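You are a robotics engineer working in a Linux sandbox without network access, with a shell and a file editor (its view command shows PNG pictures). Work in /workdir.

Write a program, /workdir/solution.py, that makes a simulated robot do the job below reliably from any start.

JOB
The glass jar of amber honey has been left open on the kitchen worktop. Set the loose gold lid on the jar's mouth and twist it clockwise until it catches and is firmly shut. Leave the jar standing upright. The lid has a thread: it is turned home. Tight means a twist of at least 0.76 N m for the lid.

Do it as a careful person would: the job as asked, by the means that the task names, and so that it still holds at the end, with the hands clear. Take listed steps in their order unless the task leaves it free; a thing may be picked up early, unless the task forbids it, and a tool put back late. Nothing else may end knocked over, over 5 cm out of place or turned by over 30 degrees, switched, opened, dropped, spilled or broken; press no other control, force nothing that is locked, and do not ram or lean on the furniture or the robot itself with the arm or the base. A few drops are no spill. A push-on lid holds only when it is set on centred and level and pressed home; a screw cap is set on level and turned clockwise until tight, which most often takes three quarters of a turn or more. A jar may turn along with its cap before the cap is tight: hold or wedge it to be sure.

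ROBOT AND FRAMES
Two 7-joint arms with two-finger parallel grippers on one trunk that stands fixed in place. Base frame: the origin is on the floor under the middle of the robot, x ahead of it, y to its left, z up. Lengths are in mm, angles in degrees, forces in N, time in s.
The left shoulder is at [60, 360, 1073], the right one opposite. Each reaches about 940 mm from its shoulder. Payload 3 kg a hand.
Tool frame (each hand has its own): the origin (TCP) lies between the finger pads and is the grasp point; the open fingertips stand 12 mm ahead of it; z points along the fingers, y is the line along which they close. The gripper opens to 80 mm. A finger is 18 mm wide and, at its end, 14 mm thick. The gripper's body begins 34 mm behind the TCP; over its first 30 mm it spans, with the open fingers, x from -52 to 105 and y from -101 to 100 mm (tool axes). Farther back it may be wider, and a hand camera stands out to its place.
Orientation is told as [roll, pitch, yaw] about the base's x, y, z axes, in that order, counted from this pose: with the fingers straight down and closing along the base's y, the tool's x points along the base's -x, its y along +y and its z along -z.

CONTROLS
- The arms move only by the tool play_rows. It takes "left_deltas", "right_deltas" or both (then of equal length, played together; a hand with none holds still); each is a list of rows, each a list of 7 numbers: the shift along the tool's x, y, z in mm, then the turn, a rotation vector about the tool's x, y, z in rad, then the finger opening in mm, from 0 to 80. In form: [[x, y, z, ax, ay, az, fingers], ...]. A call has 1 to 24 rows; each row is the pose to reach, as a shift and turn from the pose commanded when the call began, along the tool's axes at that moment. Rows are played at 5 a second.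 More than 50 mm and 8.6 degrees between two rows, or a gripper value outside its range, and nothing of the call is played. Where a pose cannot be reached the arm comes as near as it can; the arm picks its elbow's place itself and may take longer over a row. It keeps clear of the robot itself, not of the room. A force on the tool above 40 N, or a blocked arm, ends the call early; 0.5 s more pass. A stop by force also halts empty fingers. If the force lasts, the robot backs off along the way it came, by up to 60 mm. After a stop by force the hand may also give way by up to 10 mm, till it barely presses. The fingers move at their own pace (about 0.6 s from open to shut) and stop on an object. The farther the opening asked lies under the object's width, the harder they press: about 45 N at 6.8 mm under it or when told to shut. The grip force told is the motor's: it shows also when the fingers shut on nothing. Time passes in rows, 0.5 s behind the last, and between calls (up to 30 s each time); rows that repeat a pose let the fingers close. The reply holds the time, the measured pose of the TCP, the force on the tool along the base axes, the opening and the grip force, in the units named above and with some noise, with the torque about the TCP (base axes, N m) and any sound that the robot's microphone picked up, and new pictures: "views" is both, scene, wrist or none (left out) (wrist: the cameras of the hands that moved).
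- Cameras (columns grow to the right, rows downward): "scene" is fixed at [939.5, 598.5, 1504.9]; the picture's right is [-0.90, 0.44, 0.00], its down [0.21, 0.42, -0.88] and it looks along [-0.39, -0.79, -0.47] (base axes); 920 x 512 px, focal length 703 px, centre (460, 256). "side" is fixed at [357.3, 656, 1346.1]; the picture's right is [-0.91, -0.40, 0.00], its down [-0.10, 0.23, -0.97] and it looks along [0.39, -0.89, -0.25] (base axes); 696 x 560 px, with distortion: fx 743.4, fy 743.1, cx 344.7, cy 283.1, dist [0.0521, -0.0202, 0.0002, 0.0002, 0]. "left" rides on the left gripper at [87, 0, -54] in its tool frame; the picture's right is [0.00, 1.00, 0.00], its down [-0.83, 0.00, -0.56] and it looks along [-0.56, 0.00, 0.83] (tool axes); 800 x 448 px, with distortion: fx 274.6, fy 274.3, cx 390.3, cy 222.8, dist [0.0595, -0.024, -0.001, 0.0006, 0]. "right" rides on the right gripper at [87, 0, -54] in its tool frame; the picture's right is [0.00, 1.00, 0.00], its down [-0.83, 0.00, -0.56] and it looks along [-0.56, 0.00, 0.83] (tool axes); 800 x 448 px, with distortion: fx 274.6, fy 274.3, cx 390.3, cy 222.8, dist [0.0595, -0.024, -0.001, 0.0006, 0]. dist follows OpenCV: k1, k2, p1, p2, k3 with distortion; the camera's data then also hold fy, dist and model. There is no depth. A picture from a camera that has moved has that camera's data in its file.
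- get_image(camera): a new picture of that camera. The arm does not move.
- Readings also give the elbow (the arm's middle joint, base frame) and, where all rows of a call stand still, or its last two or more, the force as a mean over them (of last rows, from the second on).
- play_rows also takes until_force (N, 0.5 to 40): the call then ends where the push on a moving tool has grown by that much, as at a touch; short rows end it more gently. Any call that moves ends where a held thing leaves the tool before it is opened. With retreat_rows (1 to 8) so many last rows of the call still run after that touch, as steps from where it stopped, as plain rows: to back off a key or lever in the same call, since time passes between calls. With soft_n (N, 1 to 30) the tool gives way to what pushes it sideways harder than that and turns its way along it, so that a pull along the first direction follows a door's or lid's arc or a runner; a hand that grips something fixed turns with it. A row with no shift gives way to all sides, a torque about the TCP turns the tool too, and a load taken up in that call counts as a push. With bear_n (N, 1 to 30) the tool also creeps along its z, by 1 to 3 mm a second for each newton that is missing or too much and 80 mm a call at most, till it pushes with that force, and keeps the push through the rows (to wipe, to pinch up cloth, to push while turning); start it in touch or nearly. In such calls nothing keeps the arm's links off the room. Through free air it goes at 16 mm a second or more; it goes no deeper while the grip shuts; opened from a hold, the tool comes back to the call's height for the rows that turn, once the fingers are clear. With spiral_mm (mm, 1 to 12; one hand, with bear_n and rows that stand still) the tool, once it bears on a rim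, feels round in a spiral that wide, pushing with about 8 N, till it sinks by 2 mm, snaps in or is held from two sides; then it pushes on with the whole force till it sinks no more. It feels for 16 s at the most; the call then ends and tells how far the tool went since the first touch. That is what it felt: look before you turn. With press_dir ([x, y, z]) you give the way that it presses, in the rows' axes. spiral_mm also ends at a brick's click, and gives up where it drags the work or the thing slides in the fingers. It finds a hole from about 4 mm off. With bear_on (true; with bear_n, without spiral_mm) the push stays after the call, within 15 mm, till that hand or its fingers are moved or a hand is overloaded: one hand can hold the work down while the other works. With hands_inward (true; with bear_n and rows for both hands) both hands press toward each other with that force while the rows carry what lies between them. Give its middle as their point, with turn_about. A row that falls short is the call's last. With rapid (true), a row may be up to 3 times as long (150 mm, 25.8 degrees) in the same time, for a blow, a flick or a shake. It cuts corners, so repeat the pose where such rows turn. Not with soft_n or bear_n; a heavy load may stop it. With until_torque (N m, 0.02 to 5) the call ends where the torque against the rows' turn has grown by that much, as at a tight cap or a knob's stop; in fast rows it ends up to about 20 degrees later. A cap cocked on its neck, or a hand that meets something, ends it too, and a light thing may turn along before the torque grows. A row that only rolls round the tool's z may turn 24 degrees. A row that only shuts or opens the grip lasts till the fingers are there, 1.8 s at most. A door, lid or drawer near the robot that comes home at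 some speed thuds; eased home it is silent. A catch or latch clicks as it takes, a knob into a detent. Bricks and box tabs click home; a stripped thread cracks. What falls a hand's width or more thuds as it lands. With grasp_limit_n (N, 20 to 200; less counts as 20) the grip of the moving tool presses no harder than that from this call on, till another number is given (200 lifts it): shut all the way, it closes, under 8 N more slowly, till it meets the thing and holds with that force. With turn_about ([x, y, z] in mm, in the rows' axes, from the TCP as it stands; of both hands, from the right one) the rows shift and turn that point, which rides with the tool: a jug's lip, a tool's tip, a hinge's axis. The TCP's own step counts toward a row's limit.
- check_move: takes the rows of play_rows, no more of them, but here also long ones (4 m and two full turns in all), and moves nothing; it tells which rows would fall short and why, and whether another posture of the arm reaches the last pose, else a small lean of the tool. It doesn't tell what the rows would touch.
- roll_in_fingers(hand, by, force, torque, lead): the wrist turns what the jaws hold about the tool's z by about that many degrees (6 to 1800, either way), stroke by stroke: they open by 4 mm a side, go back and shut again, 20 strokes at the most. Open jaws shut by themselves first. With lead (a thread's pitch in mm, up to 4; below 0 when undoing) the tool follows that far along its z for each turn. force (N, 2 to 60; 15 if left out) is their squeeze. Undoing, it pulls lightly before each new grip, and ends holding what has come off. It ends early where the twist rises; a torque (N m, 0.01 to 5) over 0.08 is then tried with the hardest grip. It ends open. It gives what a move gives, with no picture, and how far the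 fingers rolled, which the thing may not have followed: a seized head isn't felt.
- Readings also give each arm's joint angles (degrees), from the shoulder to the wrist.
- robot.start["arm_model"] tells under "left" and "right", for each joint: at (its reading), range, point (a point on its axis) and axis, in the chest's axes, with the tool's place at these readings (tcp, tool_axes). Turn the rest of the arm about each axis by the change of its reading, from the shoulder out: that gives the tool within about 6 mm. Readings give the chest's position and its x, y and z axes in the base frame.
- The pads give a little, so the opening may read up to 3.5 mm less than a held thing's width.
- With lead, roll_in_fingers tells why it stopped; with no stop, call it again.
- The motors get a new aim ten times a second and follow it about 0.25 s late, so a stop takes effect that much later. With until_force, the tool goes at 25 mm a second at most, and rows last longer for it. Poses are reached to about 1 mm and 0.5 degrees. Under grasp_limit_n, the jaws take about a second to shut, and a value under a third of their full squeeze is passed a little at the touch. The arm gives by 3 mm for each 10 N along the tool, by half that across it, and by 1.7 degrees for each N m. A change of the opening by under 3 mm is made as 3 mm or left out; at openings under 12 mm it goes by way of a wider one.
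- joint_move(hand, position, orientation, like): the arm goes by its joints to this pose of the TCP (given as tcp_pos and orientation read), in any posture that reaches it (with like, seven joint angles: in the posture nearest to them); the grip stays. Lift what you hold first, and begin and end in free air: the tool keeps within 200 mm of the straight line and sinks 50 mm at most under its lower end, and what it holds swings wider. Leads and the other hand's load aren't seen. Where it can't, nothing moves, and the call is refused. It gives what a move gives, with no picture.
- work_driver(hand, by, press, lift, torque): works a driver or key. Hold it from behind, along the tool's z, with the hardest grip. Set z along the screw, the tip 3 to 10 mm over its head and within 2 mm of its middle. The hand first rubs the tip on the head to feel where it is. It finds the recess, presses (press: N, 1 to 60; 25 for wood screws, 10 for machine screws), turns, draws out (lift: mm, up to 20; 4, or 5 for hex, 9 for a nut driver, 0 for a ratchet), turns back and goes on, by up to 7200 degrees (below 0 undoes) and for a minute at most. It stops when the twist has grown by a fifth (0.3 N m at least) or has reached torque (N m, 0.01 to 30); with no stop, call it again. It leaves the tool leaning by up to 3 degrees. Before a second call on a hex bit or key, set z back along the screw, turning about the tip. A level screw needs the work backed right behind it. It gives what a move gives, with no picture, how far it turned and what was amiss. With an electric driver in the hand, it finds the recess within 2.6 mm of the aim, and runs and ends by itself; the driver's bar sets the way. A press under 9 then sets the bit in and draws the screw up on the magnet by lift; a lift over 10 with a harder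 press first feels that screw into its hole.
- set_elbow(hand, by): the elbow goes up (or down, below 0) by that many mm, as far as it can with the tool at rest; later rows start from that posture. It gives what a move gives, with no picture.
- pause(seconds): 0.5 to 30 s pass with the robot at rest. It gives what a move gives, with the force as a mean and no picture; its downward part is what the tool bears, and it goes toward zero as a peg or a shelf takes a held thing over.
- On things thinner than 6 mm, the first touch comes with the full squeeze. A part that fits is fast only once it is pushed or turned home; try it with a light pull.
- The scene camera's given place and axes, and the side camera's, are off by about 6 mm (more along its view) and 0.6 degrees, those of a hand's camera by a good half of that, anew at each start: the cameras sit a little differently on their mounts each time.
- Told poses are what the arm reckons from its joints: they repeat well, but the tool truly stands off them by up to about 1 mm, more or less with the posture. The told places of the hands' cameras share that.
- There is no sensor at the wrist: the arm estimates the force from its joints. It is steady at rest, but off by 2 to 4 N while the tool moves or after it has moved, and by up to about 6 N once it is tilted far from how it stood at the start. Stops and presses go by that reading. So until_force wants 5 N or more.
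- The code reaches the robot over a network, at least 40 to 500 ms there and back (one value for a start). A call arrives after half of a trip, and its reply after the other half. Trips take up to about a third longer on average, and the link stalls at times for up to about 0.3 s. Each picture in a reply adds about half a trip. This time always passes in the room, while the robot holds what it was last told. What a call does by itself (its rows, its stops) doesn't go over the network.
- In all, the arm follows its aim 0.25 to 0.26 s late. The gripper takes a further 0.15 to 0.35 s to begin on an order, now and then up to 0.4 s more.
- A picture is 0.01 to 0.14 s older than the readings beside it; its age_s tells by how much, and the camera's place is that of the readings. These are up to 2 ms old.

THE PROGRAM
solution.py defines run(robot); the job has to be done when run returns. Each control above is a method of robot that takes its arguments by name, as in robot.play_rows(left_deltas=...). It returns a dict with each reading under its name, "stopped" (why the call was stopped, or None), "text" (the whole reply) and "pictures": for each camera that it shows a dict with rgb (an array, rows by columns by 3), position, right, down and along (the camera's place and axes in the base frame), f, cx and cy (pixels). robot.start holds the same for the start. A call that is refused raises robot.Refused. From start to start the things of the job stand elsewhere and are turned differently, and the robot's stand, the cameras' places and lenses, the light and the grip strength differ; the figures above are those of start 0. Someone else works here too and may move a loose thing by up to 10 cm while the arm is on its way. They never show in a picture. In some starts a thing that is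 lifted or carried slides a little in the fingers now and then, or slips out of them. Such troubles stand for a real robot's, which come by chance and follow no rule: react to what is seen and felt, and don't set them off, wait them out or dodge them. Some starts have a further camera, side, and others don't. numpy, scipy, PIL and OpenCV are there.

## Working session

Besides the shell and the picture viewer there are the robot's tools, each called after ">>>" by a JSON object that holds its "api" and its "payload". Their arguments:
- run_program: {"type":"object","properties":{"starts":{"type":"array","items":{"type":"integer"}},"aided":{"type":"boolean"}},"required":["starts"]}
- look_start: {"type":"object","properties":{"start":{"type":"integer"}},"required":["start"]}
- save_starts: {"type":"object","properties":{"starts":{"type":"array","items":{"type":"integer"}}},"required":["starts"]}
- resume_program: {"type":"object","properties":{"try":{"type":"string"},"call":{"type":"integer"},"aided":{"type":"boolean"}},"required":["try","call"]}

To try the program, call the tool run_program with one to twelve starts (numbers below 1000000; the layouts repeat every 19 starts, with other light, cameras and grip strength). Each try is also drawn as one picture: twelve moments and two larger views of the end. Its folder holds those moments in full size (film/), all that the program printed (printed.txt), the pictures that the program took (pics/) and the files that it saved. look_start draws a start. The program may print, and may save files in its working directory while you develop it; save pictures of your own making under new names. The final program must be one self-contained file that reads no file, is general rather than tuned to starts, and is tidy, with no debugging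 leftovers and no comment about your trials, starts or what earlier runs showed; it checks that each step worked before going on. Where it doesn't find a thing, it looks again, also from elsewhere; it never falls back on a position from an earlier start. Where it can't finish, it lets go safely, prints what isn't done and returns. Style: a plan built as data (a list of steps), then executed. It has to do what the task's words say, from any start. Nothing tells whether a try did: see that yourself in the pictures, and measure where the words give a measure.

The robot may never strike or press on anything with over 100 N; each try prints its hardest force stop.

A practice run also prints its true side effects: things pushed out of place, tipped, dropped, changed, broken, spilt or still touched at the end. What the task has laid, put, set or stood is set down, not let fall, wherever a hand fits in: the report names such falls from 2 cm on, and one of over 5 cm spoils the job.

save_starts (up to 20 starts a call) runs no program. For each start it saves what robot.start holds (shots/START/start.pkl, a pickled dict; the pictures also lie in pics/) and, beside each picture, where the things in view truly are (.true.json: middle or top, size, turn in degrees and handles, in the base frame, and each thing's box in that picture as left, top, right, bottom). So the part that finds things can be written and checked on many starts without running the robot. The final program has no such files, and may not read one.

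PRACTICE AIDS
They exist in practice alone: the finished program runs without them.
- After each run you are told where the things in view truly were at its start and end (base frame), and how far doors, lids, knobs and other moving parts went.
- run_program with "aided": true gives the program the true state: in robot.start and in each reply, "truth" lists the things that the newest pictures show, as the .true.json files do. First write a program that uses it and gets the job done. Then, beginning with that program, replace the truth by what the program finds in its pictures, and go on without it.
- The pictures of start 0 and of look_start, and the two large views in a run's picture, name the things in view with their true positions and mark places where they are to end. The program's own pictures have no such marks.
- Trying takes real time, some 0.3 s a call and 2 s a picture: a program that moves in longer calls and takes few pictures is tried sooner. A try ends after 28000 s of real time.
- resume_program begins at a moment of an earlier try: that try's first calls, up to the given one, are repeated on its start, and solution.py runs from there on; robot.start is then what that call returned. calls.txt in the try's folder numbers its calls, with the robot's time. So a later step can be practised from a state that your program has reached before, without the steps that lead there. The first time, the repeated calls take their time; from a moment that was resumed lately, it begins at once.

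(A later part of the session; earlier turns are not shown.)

View /workdir/dev/a.png

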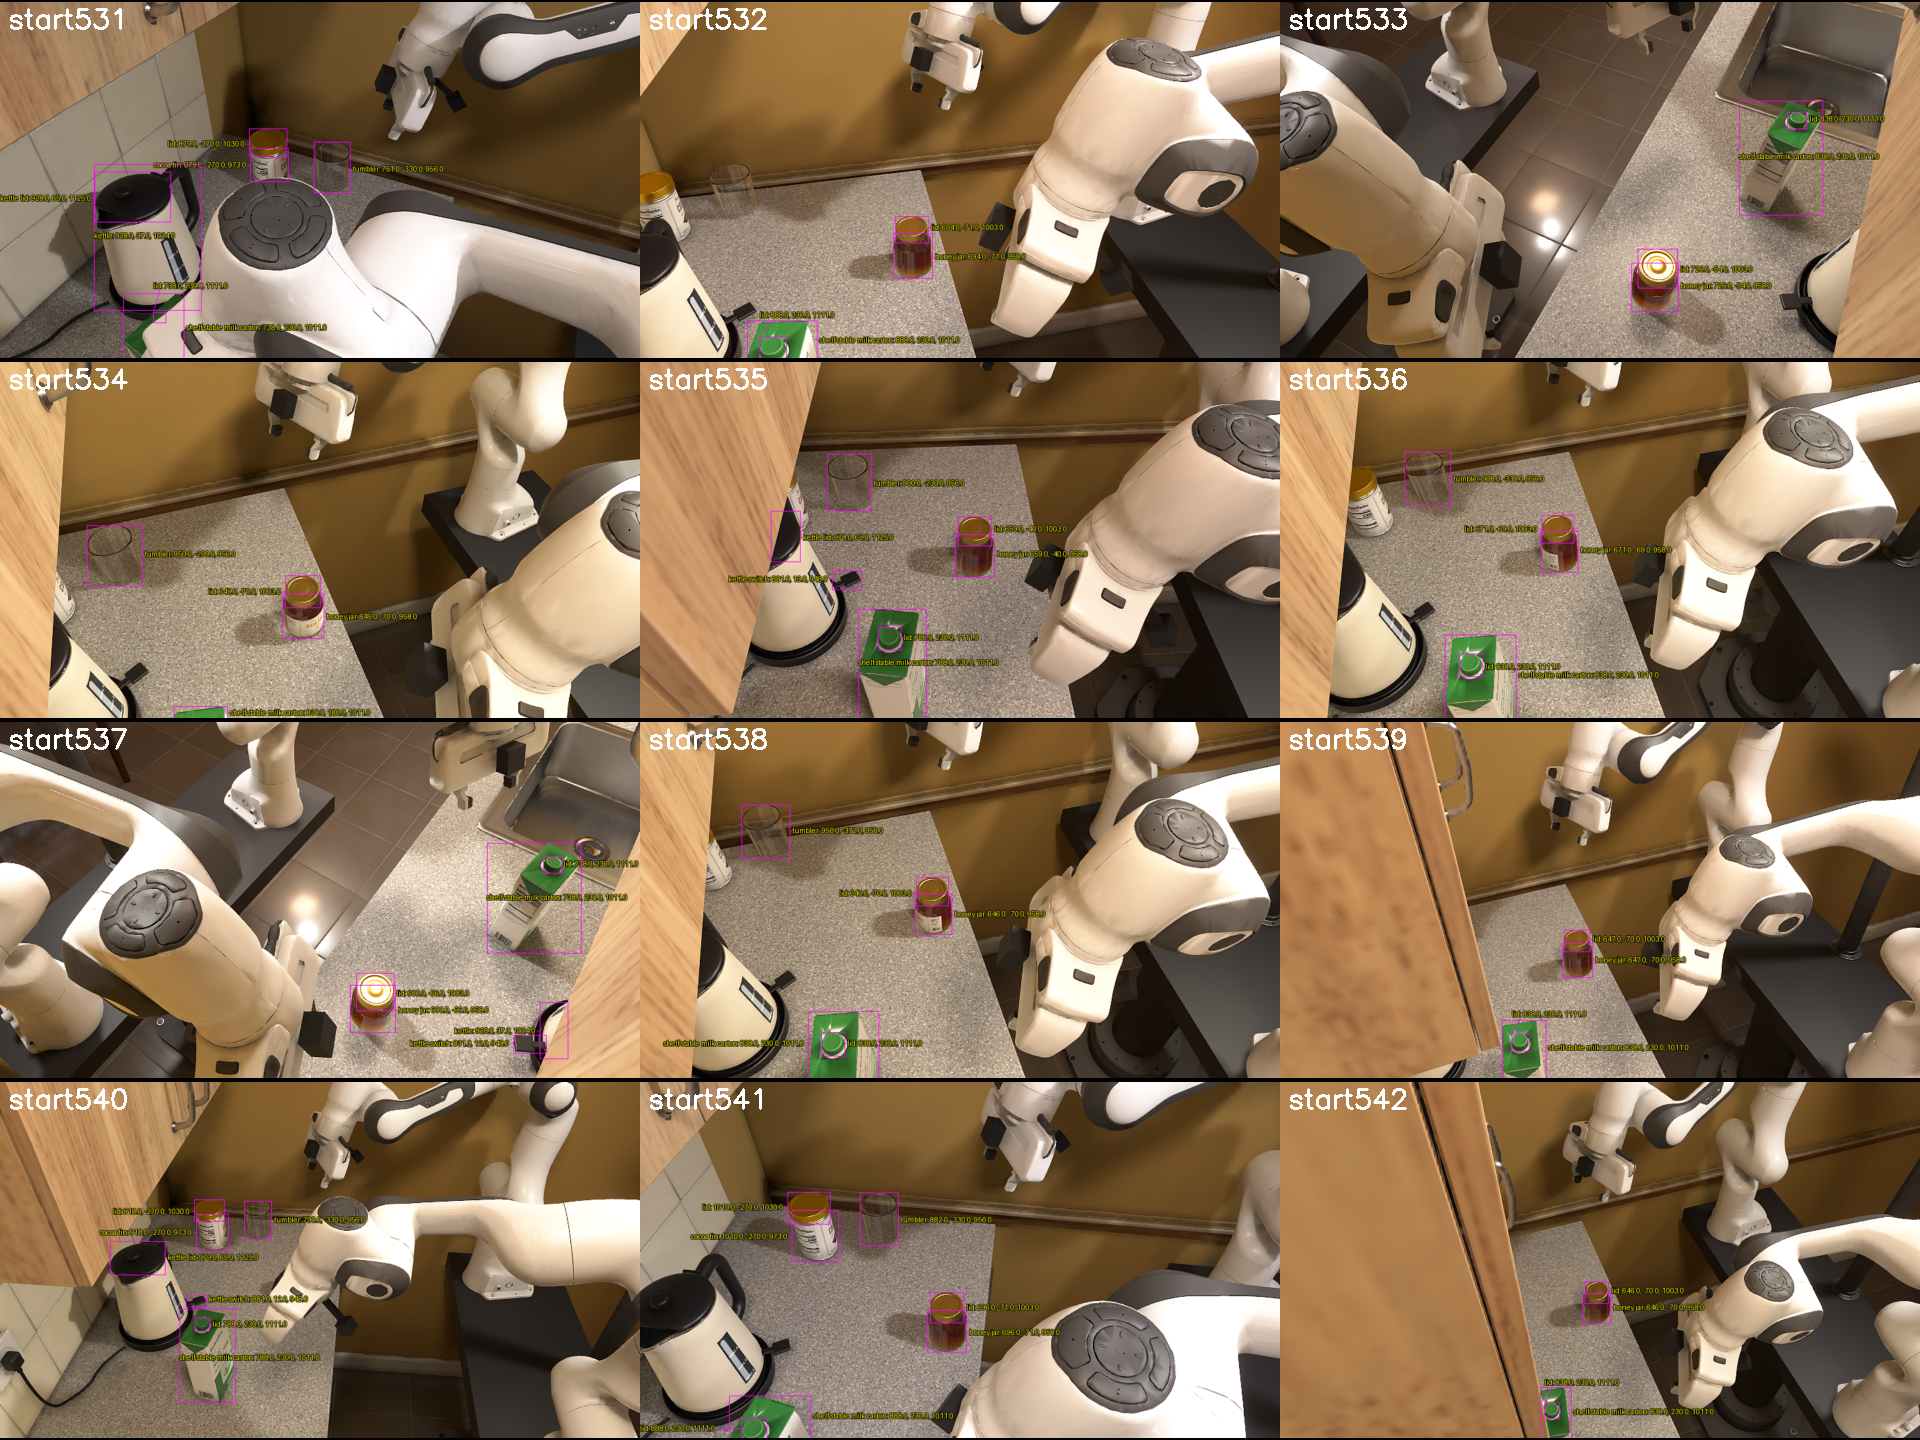

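View /workdir/dev/b.png

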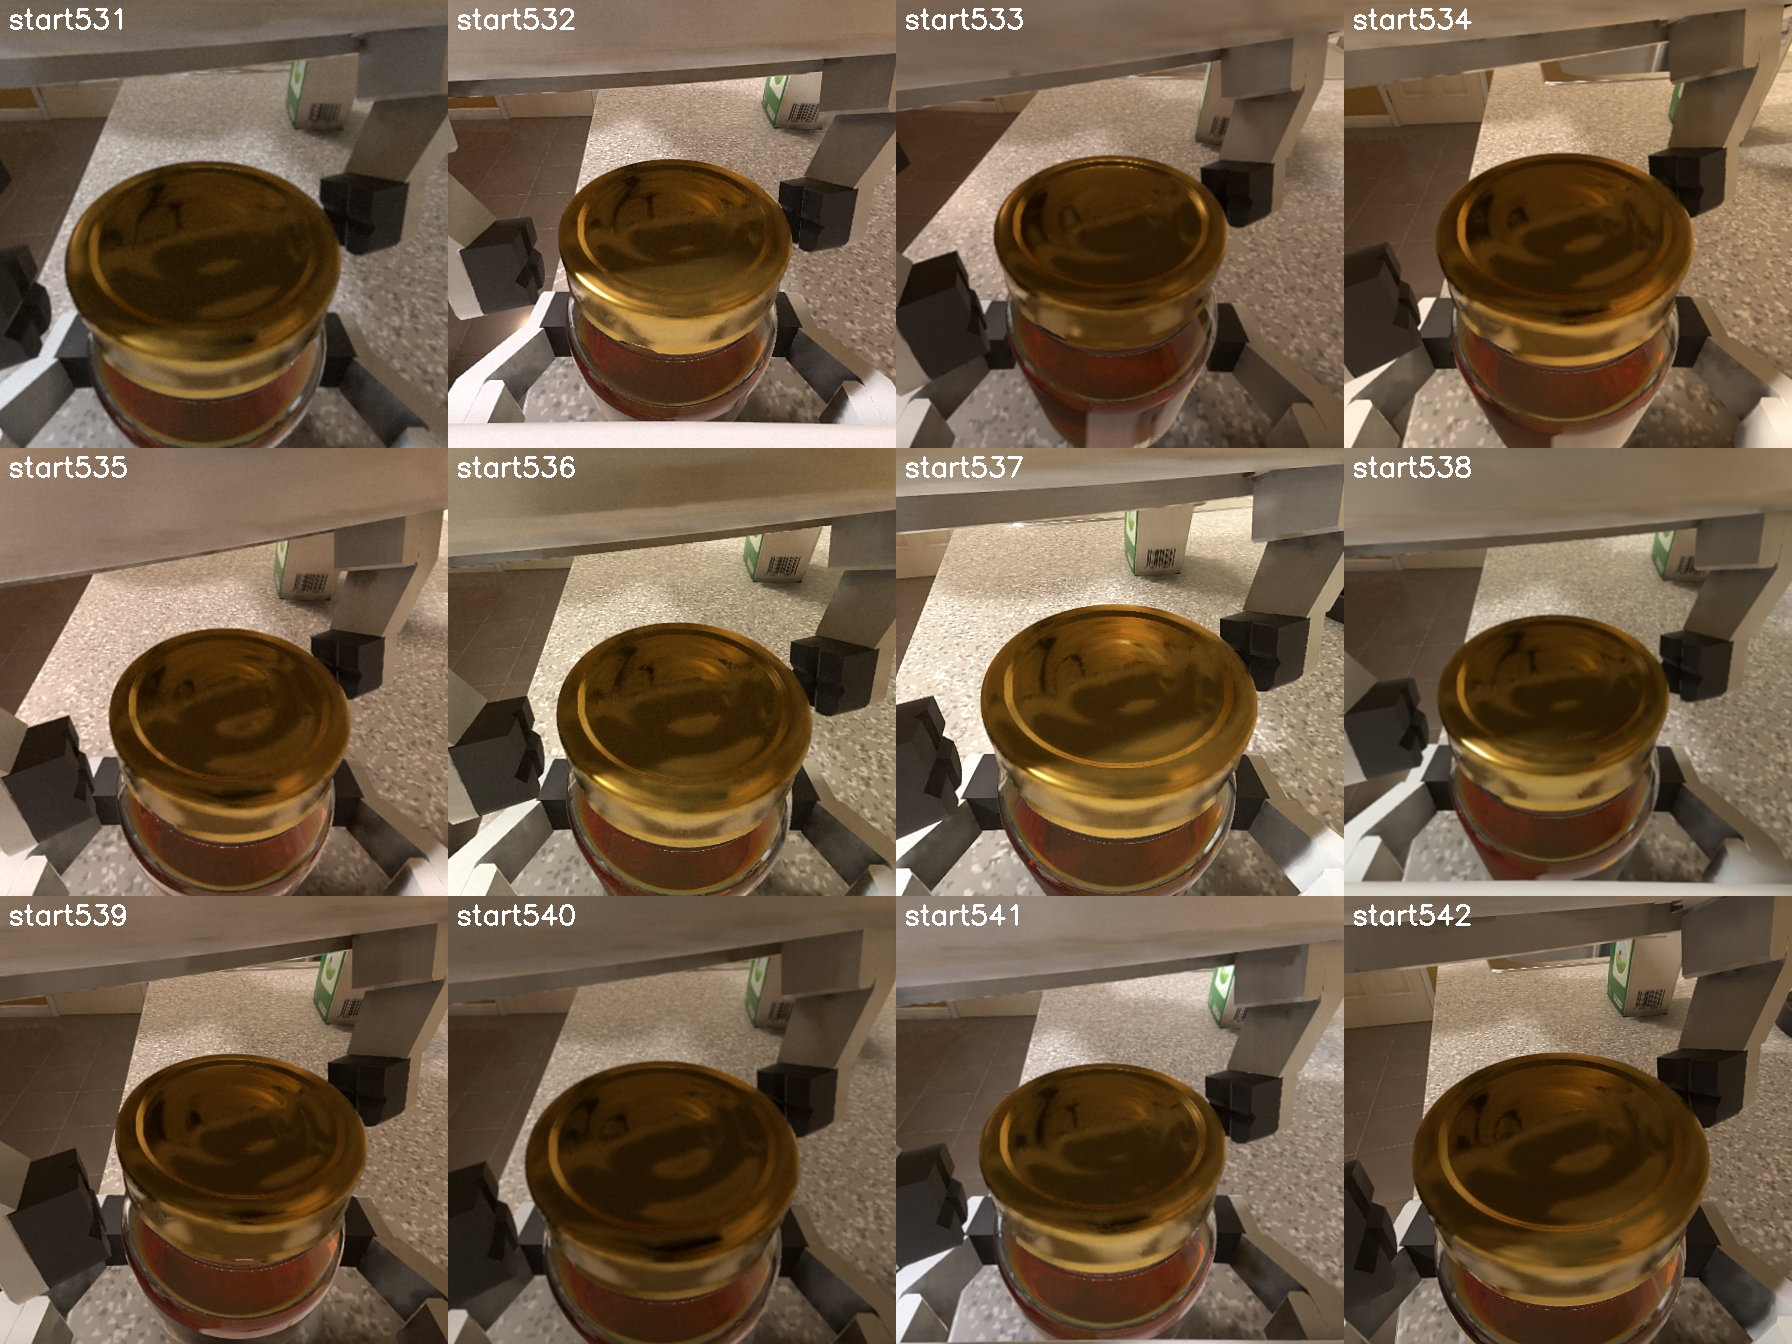

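>>> {"api": "run_program", "payload": {"starts": [543,544,545,546,547,548,549,7001,23456,98765,314159,777777]}}

```text
start 543: the program ran to its end; ended at 272 s after 126 calls; force stops 0; side effects: none; picture: runs/040_start543/film.png
truly, at the start (base frame, mm): honey jar middle [835.0, -115.0, 958.0], turned 16.0 degrees; lid middle [838.0, 180.0, 1111.0], turned -100.0 degrees; shelf stable milk carton middle [838.0, 180.0, 1011.0], turned -100.0 degrees; lid middle [730.0, 125.0, 917.0], turned 90.0 degrees
truly, at the end (base frame, mm): honey jar middle [704.0, -70.0, 958.0], turned 13.0 degrees; lid middle [838.0, 180.0, 1111.0], turned -100.0 degrees; lid middle [704.0, -70.0, 1003.0], turned 142.0 degrees; shelf stable milk carton middle [838.0, 180.0, 1011.0], turned -100.0 degrees; tumbler middle [950.0, -245.0, 956.0], turned 90.0 degrees
truly, parts that move: kettle lid turns from 0 (shut) to 82 (open) degrees: -0 at the start, -0 to -0 on the way, -0 at the end; kettle switch turns from 0 (shut) to 14 (open) degrees: 0 at the start, 0 to 0 on the way, 0 at the end
Could not bring the jar within reach of both hands: the move was stopped: stopped in row 5 (right hand): the held thing left the tool; the commanded pose is now the measured one.
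The jar stands upright, and its lid is shut with a twist of 1.33 N m.

start 544: the program ran to its end; ended at 182 s after 95 calls; force stops 0; side effects: none; picture: runs/040_start544/film.png
truly, at the start (base frame, mm): honey jar middle [843.0, -86.0, 958.0], turned 28.0 degrees; lid middle [888.0, 230.0, 1111.0], turned -100.0 degrees; shelf stable milk carton middle [888.0, 230.0, 1011.0], turned -100.0 degrees; lid middle [849.0, 40.0, 917.0], turned 90.0 degrees
truly, at the end (base frame, mm): honey jar middle [693.0, -73.0, 958.0], turned 27.0 degrees; lid middle [693.0, -73.0, 1003.0], turned 116.0 degrees; lid middle [888.0, 230.0, 1111.0], turned -100.0 degrees; shelf stable milk carton middle [888.0, 230.0, 1011.0], turned -100.0 degrees
truly, parts that move: kettle lid turns from 0 (shut) to 82 (open) degrees: -0 at the start, -0 to -0 on the way, -0 at the end; kettle switch turns from 0 (shut) to 14 (open) degrees: 0 at the start, 0 to 0 on the way, 0 at the end; kitchen unit cupboard door turns from 0 (shut) to 94 (open) degrees: 0 at the start, 0 to 0 on the way, 0 at the end
The jar stands upright, and its lid is shut with a twist of 1.32 N m.

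start 545: the program ran to its end; ended at 184 s after 103 calls; force stops 0; side effects: none; picture: runs/040_start545/film.png
truly, at the start (base frame, mm): honey jar middle [748.0, -163.0, 958.0], turned -29.0 degrees; lid middle [788.0, 230.0, 1111.0], turned -100.0 degrees; lid middle [680.0, 90.0, 917.0], turned 90.0 degrees; shelf stable milk carton middle [788.0, 230.0, 1011.0], turned -100.0 degrees; tumbler middle [900.0, -280.0, 956.0], turned 90.0 degrees
truly, at the end (base frame, mm): honey jar middle [651.0, -70.0, 958.0], turned -25.0 degrees; lid middle [788.0, 230.0, 1111.0], turned -100.0 degrees; lid middle [651.0, -70.0, 1003.0], turned 133.0 degrees; shelf stable milk carton middle [788.0, 230.0, 1011.0], turned -100.0 degrees; tumbler middle [900.0, -280.0, 956.0], turned 90.0 degrees; kettle lid middle [979.0, 65.0, 1125.0], turned to -0.0 degrees (shut 0.0, open 82.0); kettle switch middle [881.0, 12.0, 948.0], turned to 0.0 degrees (shut 0.0, open 14.0)
truly, parts that move: kettle lid turns from 0 (shut) to 82 (open) degrees: -0 at the start, -0 to -0 on the way, -0 at the end; kettle switch turns from 0 (shut) to 14 (open) degrees: 0 at the start, 0 to 0 on the way, 0 at the end
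The jar stands upright, and its lid is shut with a twist of 1.21 N m.

start 546: the program ran to its end; ended at 180 s after 98 calls; force stops 0; side effects: none; picture: runs/040_start546/film.png
truly, at the start (base frame, mm): honey jar middle [755.0, -7.0, 958.0], turned -153.0 degrees; lid middle [738.0, 230.0, 1111.0], turned -100.0 degrees; shelf stable milk carton middle [738.0, 230.0, 1011.0], turned -100.0 degrees; lid middle [571.0, 40.0, 917.0], turned 90.0 degrees; kettle lid middle [928.0, 65.0, 1125.0], turned to -0.0 degrees (shut 0.0, open 82.0); tumbler middle [791.0, -330.0, 956.0], turned 90.0 degrees; kettle switch middle [831.0, 13.0, 948.0], turned to 0.0 degrees (shut 0.0, open 14.0); kettle middle [928.0, 37.0, 1024.0], turned -90.0 degrees
truly, at the end (base frame, mm): honey jar middle [604.0, -70.0, 958.0], turned -154.0 degrees; lid middle [738.0, 230.0, 1111.0], turned -100.0 degrees; shelf stable milk carton middle [738.0, 230.0, 1011.0], turned -100.0 degrees; lid middle [604.0, -70.0, 1003.0], turned -169.0 degrees; tumbler middle [791.0, -330.0, 956.0], turned 90.0 degrees; lid middle [919.0, -270.0, 1030.0], turned -80.0 degrees; kettle lid middle [928.0, 65.0, 1125.0], turned to -0.0 degrees (shut 0.0, open 82.0); cocoa tin middle [919.0, -270.0, 973.0], turned -80.0 degrees; kettle switch middle [831.0, 13.0, 948.0], turned to 0.0 degrees (shut 0.0, open 14.0); kettle middle [928.0, 37.0, 1024.0], turned -90.0 degrees
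truly, parts that move: kettle lid turns from 0 (shut) to 82 (open) degrees: -0 at the start, -0 to -0 on the way, -0 at the end; kettle switch turns from 0 (shut) to 14 (open) degrees: 0 at the start, 0 to 0 on the way, 0 at the end; kitchen unit cupboard door turns from 0 (shut) to 94 (open) degrees: 0 at the start, 0 to 0 on the way, 0 at the end
The jar stands upright, and its lid is shut with a twist of 1.30 N m.

start 547: the program ran to its end; ended at 208 s after 97 calls; force stops 0; side effects: none; picture: runs/040_start547/film.png
truly, at the start (base frame, mm): honey jar middle [881.0, -119.0, 958.0], turned -112.0 degrees; lid middle [838.0, 230.0, 1111.0], turned -100.0 degrees; shelf stable milk carton middle [838.0, 230.0, 1011.0], turned -100.0 degrees; lid middle [730.0, 86.0, 917.0], turned 90.0 degrees; kettle lid middle [1029.0, 65.0, 1125.0], turned to -0.0 degrees (shut 0.0, open 82.0)
truly, at the end (base frame, mm): honey jar middle [704.0, -70.0, 958.0], turned -112.0 degrees; lid middle [838.0, 230.0, 1111.0], turned -100.0 degrees; lid middle [704.0, -70.0, 1003.0], turned 156.0 degrees; shelf stable milk carton middle [838.0, 230.0, 1011.0], turned -100.0 degrees; tumbler middle [950.0, -284.0, 956.0], turned 90.0 degrees
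truly, parts that move: kettle lid turns from 0 (shut) to 82 (open) degrees: -0 at the start, -0 to -0 on the way, -0 at the end; kettle switch turns from 0 (shut) to 14 (open) degrees: 0 at the start, 0 to 0 on the way, 0 at the end
The jar stands upright, and its lid is shut with a twist of 1.19 N m.

start 548: the program ran to its end; ended at 214 s after 113 calls; force stops 0; side effects: none; picture: runs/040_start548/film.png
truly, at the start (base frame, mm): honey jar middle [851.0, -103.0, 958.0], turned 119.0 degrees; lid middle [838.0, 230.0, 1111.0], turned -100.0 degrees; lid middle [730.0, 143.0, 917.0], turned 90.0 degrees; shelf stable milk carton middle [838.0, 230.0, 1011.0], turned -100.0 degrees
truly, at the end (base frame, mm): honey jar middle [706.0, -64.0, 958.0], turned 109.0 degrees; lid middle [838.0, 230.0, 1111.0], turned -100.0 degrees; lid middle [706.0, -64.0, 1003.0], turned 130.0 degrees; shelf stable milk carton middle [838.0, 230.0, 1011.0], turned -100.0 degrees; tumbler middle [950.0, -227.0, 956.0], turned 90.0 degrees; wall cupboard light button middle [933.0, 400.0, 1406.0], slid to -0.0 (shut 0.0, open 2.0)
truly, parts that move: wall cupboard light button slides from 0 (shut) to 2 (open) mm: -0 at the start, -0 to -0 on the way, -0 at the end; kettle lid turns from 0 (shut) to 82 (open) degrees: -0 at the start, -0 to -0 on the way, -0 at the end; kettle switch turns from 0 (shut) to 14 (open) degrees: 0 at the start, 0 to 0 on the way, 0 at the end
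The jar stands upright, and its lid is shut with a twist of 1.23 N m.

start 549: the program ran to its end; ended at 192 s after 98 calls; force stops 0; side effects: none; picture: runs/040_start549/film.png
truly, at the start (base frame, mm): honey jar middle [801.0, -155.0, 958.0], turned -11.0 degrees; lid middle [888.0, 230.0, 1111.0], turned -100.0 degrees; shelf stable milk carton middle [888.0, 230.0, 1011.0], turned -100.0 degrees
truly, at the end (base frame, mm): honey jar middle [696.0, -67.0, 958.0], turned -20.0 degrees; lid middle [696.0, -67.0, 1003.0], turned 110.0 degrees; lid middle [888.0, 230.0, 1111.0], turned -100.0 degrees; shelf stable milk carton middle [888.0, 230.0, 1011.0], turned -100.0 degrees
truly, parts that move: kettle lid turns from 0 (shut) to 82 (open) degrees: -0 at the start, -0 to -0 on the way, -0 at the end; kettle switch turns from 0 (shut) to 14 (open) degrees: 0 at the start, 0 to 0 on the way, 0 at the end
The jar stands upright, and its lid is shut with a twist of 1.20 N m.

start 7001: the program ran to its end; ended at 183 s after 97 calls; force stops 0; side effects: none; picture: runs/040_start7001/film.png
truly, at the start (base frame, mm): honey jar middle [798.0, -79.0, 958.0], turned 23.0 degrees; lid middle [888.0, 230.0, 1111.0], turned -100.0 degrees; lid middle [662.0, 40.0, 917.0], turned 90.0 degrees; shelf stable milk carton middle [888.0, 230.0, 1011.0], turned -100.0 degrees
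truly, at the end (base frame, mm): honey jar middle [693.0, -71.0, 958.0], turned 20.0 degrees; lid middle [693.0, -71.0, 1003.0], turned -172.0 degrees; lid middle [888.0, 230.0, 1111.0], turned -100.0 degrees; shelf stable milk carton middle [888.0, 230.0, 1011.0], turned -100.0 degrees; tumbler middle [882.0, -330.0, 956.0], turned 90.0 degrees; lid middle [1010.0, -270.0, 1030.0], turned -80.0 degrees; cocoa tin middle [1010.0, -270.0, 973.0], turned -80.0 degrees
truly, parts that move: kettle lid turns from 0 (shut) to 82 (open) degrees: -0 at the start, -0 to -0 on the way, -0 at the end; kettle switch turns from 0 (shut) to 14 (open) degrees: 0 at the start, 0 to 0 on the way, 0 at the end
The jar stands upright, and its lid is shut with a twist of 1.21 N m.

start 23456: the program ran to its end; ended at 193 s after 105 calls; force stops 0; side effects: none; picture: runs/040_start23456/film.png
truly, at the start (base frame, mm): honey jar middle [757.0, -52.0, 958.0], turned 18.0 degrees; lid middle [838.0, 230.0, 1111.0], turned -100.0 degrees; shelf stable milk carton middle [838.0, 230.0, 1011.0], turned -100.0 degrees; lid middle [786.0, 40.0, 917.0], turned 90.0 degrees
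truly, at the end (base frame, mm): honey jar middle [647.0, -73.0, 958.0], turned 18.0 degrees; lid middle [838.0, 230.0, 1111.0], turned -100.0 degrees; lid middle [647.0, -73.0, 1003.0], turned 122.0 degrees; shelf stable milk carton middle [838.0, 230.0, 1011.0], turned -100.0 degrees
truly, parts that move: kettle lid turns from 0 (shut) to 82 (open) degrees: -0 at the start, -0 to -0 on the way, -0 at the end; kettle switch turns from 0 (shut) to 14 (open) degrees: 0 at the start, 0 to 0 on the way, 0 at the end
The jar stands upright, and its lid is shut with a twist of 1.29 N m.

start 98765: the program ran to its end; ended at 188 s after 106 calls; force stops 0; side effects: none; picture: runs/040_start98765/film.png
truly, at the start (base frame, mm): honey jar middle [803.0, 113.0, 958.0], turned -7.0 degrees; lid middle [788.0, 230.0, 1111.0], turned -100.0 degrees; shelf stable milk carton middle [788.0, 230.0, 1011.0], turned -100.0 degrees; lid middle [680.0, 140.0, 917.0], turned 90.0 degrees
truly, at the end (base frame, mm): honey jar middle [654.0, -40.0, 958.0], turned -8.0 degrees; lid middle [788.0, 230.0, 1111.0], turned -100.0 degrees; shelf stable milk carton middle [788.0, 230.0, 1011.0], turned -100.0 degrees; lid middle [654.0, -40.0, 1003.0], turned 118.0 degrees; tumbler middle [900.0, -230.0, 956.0], turned 90.0 degrees; kettle lid middle [978.0, 65.0, 1125.0], turned to -0.0 degrees (shut 0.0, open 82.0); kettle switch middle [881.0, 13.0, 948.0], turned to 0.0 degrees (shut 0.0, open 14.0)
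truly, parts that move: kettle lid turns from 0 (shut) to 82 (open) degrees: -0 at the start, -0 to -0 on the way, -0 at the end; kettle switch turns from 0 (shut) to 14 (open) degrees: 0 at the start, 0 to 0 on the way, 0 at the end
The jar stands upright, and its lid is shut with a twist of 1.24 N m.

start 314159: the program ran to its end; ended at 175 s after 95 calls; force stops 0; side effects: none; picture: runs/040_start314159/film.png
truly, at the start (base frame, mm): honey jar middle [748.0, -163.0, 958.0], turned -29.0 degrees; lid middle [788.0, 230.0, 1111.0], turned -100.0 degrees; shelf stable milk carton middle [788.0, 230.0, 1011.0], turned -100.0 degrees; lid middle [680.0, 90.0, 917.0], turned 90.0 degrees; kettle lid middle [978.0, 65.0, 1125.0], turned to -0.0 degrees (shut 0.0, open 82.0); kettle switch middle [881.0, 13.0, 948.0], turned to 0.0 degrees (shut 0.0, open 14.0); kettle middle [978.0, 37.0, 1024.0], turned -90.0 degrees
truly, at the end (base frame, mm): honey jar middle [656.0, -71.0, 958.0], turned -31.0 degrees; lid middle [788.0, 230.0, 1111.0], turned -100.0 degrees; lid middle [656.0, -71.0, 1003.0], turned 134.0 degrees; shelf stable milk carton middle [788.0, 230.0, 1011.0], turned -100.0 degrees; tumbler middle [900.0, -280.0, 956.0], turned 90.0 degrees; kettle lid middle [978.0, 65.0, 1125.0], turned to -0.0 degrees (shut 0.0, open 82.0); kettle switch middle [881.0, 13.0, 948.0], turned to 0.0 degrees (shut 0.0, open 14.0)
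truly, parts that move: kettle lid turns from 0 (shut) to 82 (open) degrees: -0 at the start, -0 to -0 on the way, -0 at the end; kettle switch turns from 0 (shut) to 14 (open) degrees: 0 at the start, 0 to 0 on the way, 0 at the end
The jar stands upright, and its lid is shut with a twist of 1.13 N m.

start 777777: the program ran to its end; ended at 180 s after 96 calls; force stops 0; side effects: none; picture: runs/040_start777777/film.png
truly, at the start (base frame, mm): honey jar middle [843.0, -86.0, 958.0], turned 28.0 degrees
truly, at the end (base frame, mm): honey jar middle [698.0, -70.0, 958.0], turned 27.0 degrees; lid middle [698.0, -70.0, 1003.0], turned 131.0 degrees; lid middle [888.0, 230.0, 1111.0], turned -100.0 degrees; shelf stable milk carton middle [888.0, 230.0, 1011.0], turned -100.0 degrees
truly, parts that move: kettle lid turns from 0 (shut) to 82 (open) degrees: -0 at the start, -0 to -0 on the way, -0 at the end; kettle switch turns from 0 (shut) to 14 (open) degrees: 0 at the start, 0 to 0 on the way, 0 at the end
The jar stands upright, and its lid is shut with a twist of 1.26 N m.
```

```bash
cd /workdir/runs; python3 - <<'E'
import cv2,glob,numpy as np
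ims=[]
for d in sorted(glob.glob('040_*')):
    a=cv2.imread(sorted(glob.glob(d+'/pics/*right.png'))[-2])[:,176:624]
    b=cv2.imread(d+'/film.png')[620:980,0:640]
    t=np.hstack([cv2.resize(a,(240,240),interpolation=cv2.INTER_AREA),cv2.resize(b,(426,240),interpolation=cv2.INTER_AREA)])
    cv2.putText(t,d[4:],(6,22),0,0.7,(255,255,255),2); ims.append(t)
cv2.imwrite('/workdir/dev/a.png',np.vstack([np.hstack(ims[k:k+3]) for k in range(0,12,3)]))
E
cmp ../solution.py 040_start543/solution.py && cmp ../solution.py 039_start531/solution.py && echo same; cat 0{39,40}_*/printed.txt | grep -o "twist of [0-9.]*" | sort | sed -n '1p;$p'; cat 0{39,40}_*/printed.txt | grep -c Could; tail -45 ../solution.py
```

```text
same
twist of 1.11
twist of 1.36
1
        check(seen.share > LID.enough and abs(seen.foot[2] - self.lid[2]) < 12, "it is not seen where it was left")


# After a setback the work goes on with the step `fallback`.
Step = namedtuple("Step", "name action fallback")
START, SEE_SEAT, LET_GO = "take the hands clear", "see that the lid sits level", "let go of the jar"
PLAN = [
    Step(START, Job.clear_hands, START),
    Step("survey the worktop", Job.survey, START),
    Step("find the jar and the lid", Job.find_things, START),
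    Step("see that the lid lies right side up", Job.check_lid, START),
    Step("choose where to work", Job.choose_layout, START),
    Step("bring the lid within reach of the left hand", Job.bring_lid, START),
    Step("bring the jar within reach of both hands", Job.bring_jar, START),
    Step("hold the jar", Job.hold_jar, START),
    Step("bring the lid over the jar", Job.pick_lid, START),
    Step("set the lid on the mouth", Job.set_lid, START),
    Step(SEE_SEAT, Job.check_seat, START),
    Step("turn the lid until it catches", Job.turn_home, SEE_SEAT),
    Step("tighten the lid", Job.tighten, SEE_SEAT),
    Step(LET_GO, Job.clear_hands, LET_GO),
    Step("see that the shut jar stands", Job.check_jar, START),
]
TRIES = 10                  # of each step


def run(robot):
    job, names = Job(robot), [step.name for step in PLAN]
    troubles = (Setback, robot.Refused, ValueError, cv2.error)     # the last two: pictures that give no measure
    setbacks, at = Counter(), 0
    while at < len(PLAN):
        step = PLAN[at]
        try:
            step.action(job)
            at += 1
        except troubles as trouble:
            print(f"Could not {step.name}: {trouble}.")
            setbacks[step.name] += 1
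            if setbacks[step.name] == TRIES:
                with contextlib.suppress(*troubles):
                    job.clear_hands()
                print("Not done: " + "; ".join(names[at:]) + ".")
                return
            at = names.index(step.fallback)
    print(f"The jar stands upright, and its lid is shut with a twist of {job.best_twist:.2f} N m.")
```

View /workdir/dev/a.png

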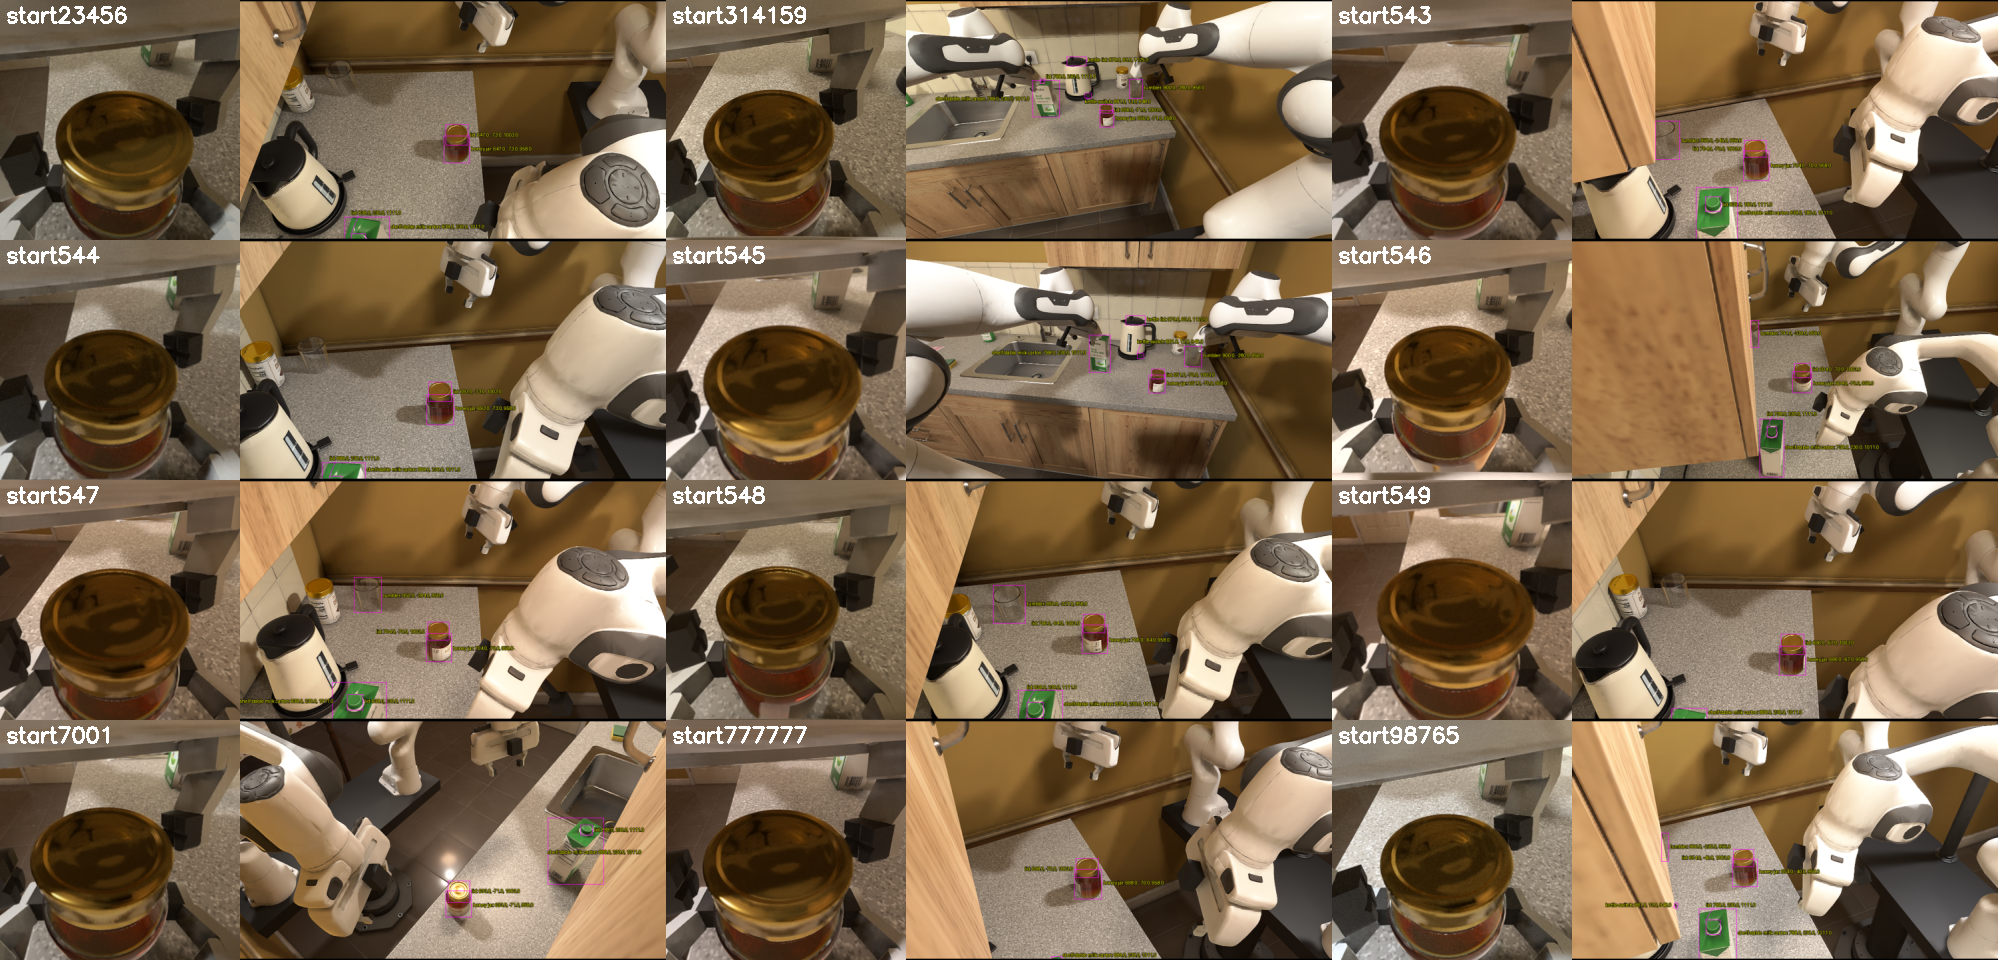

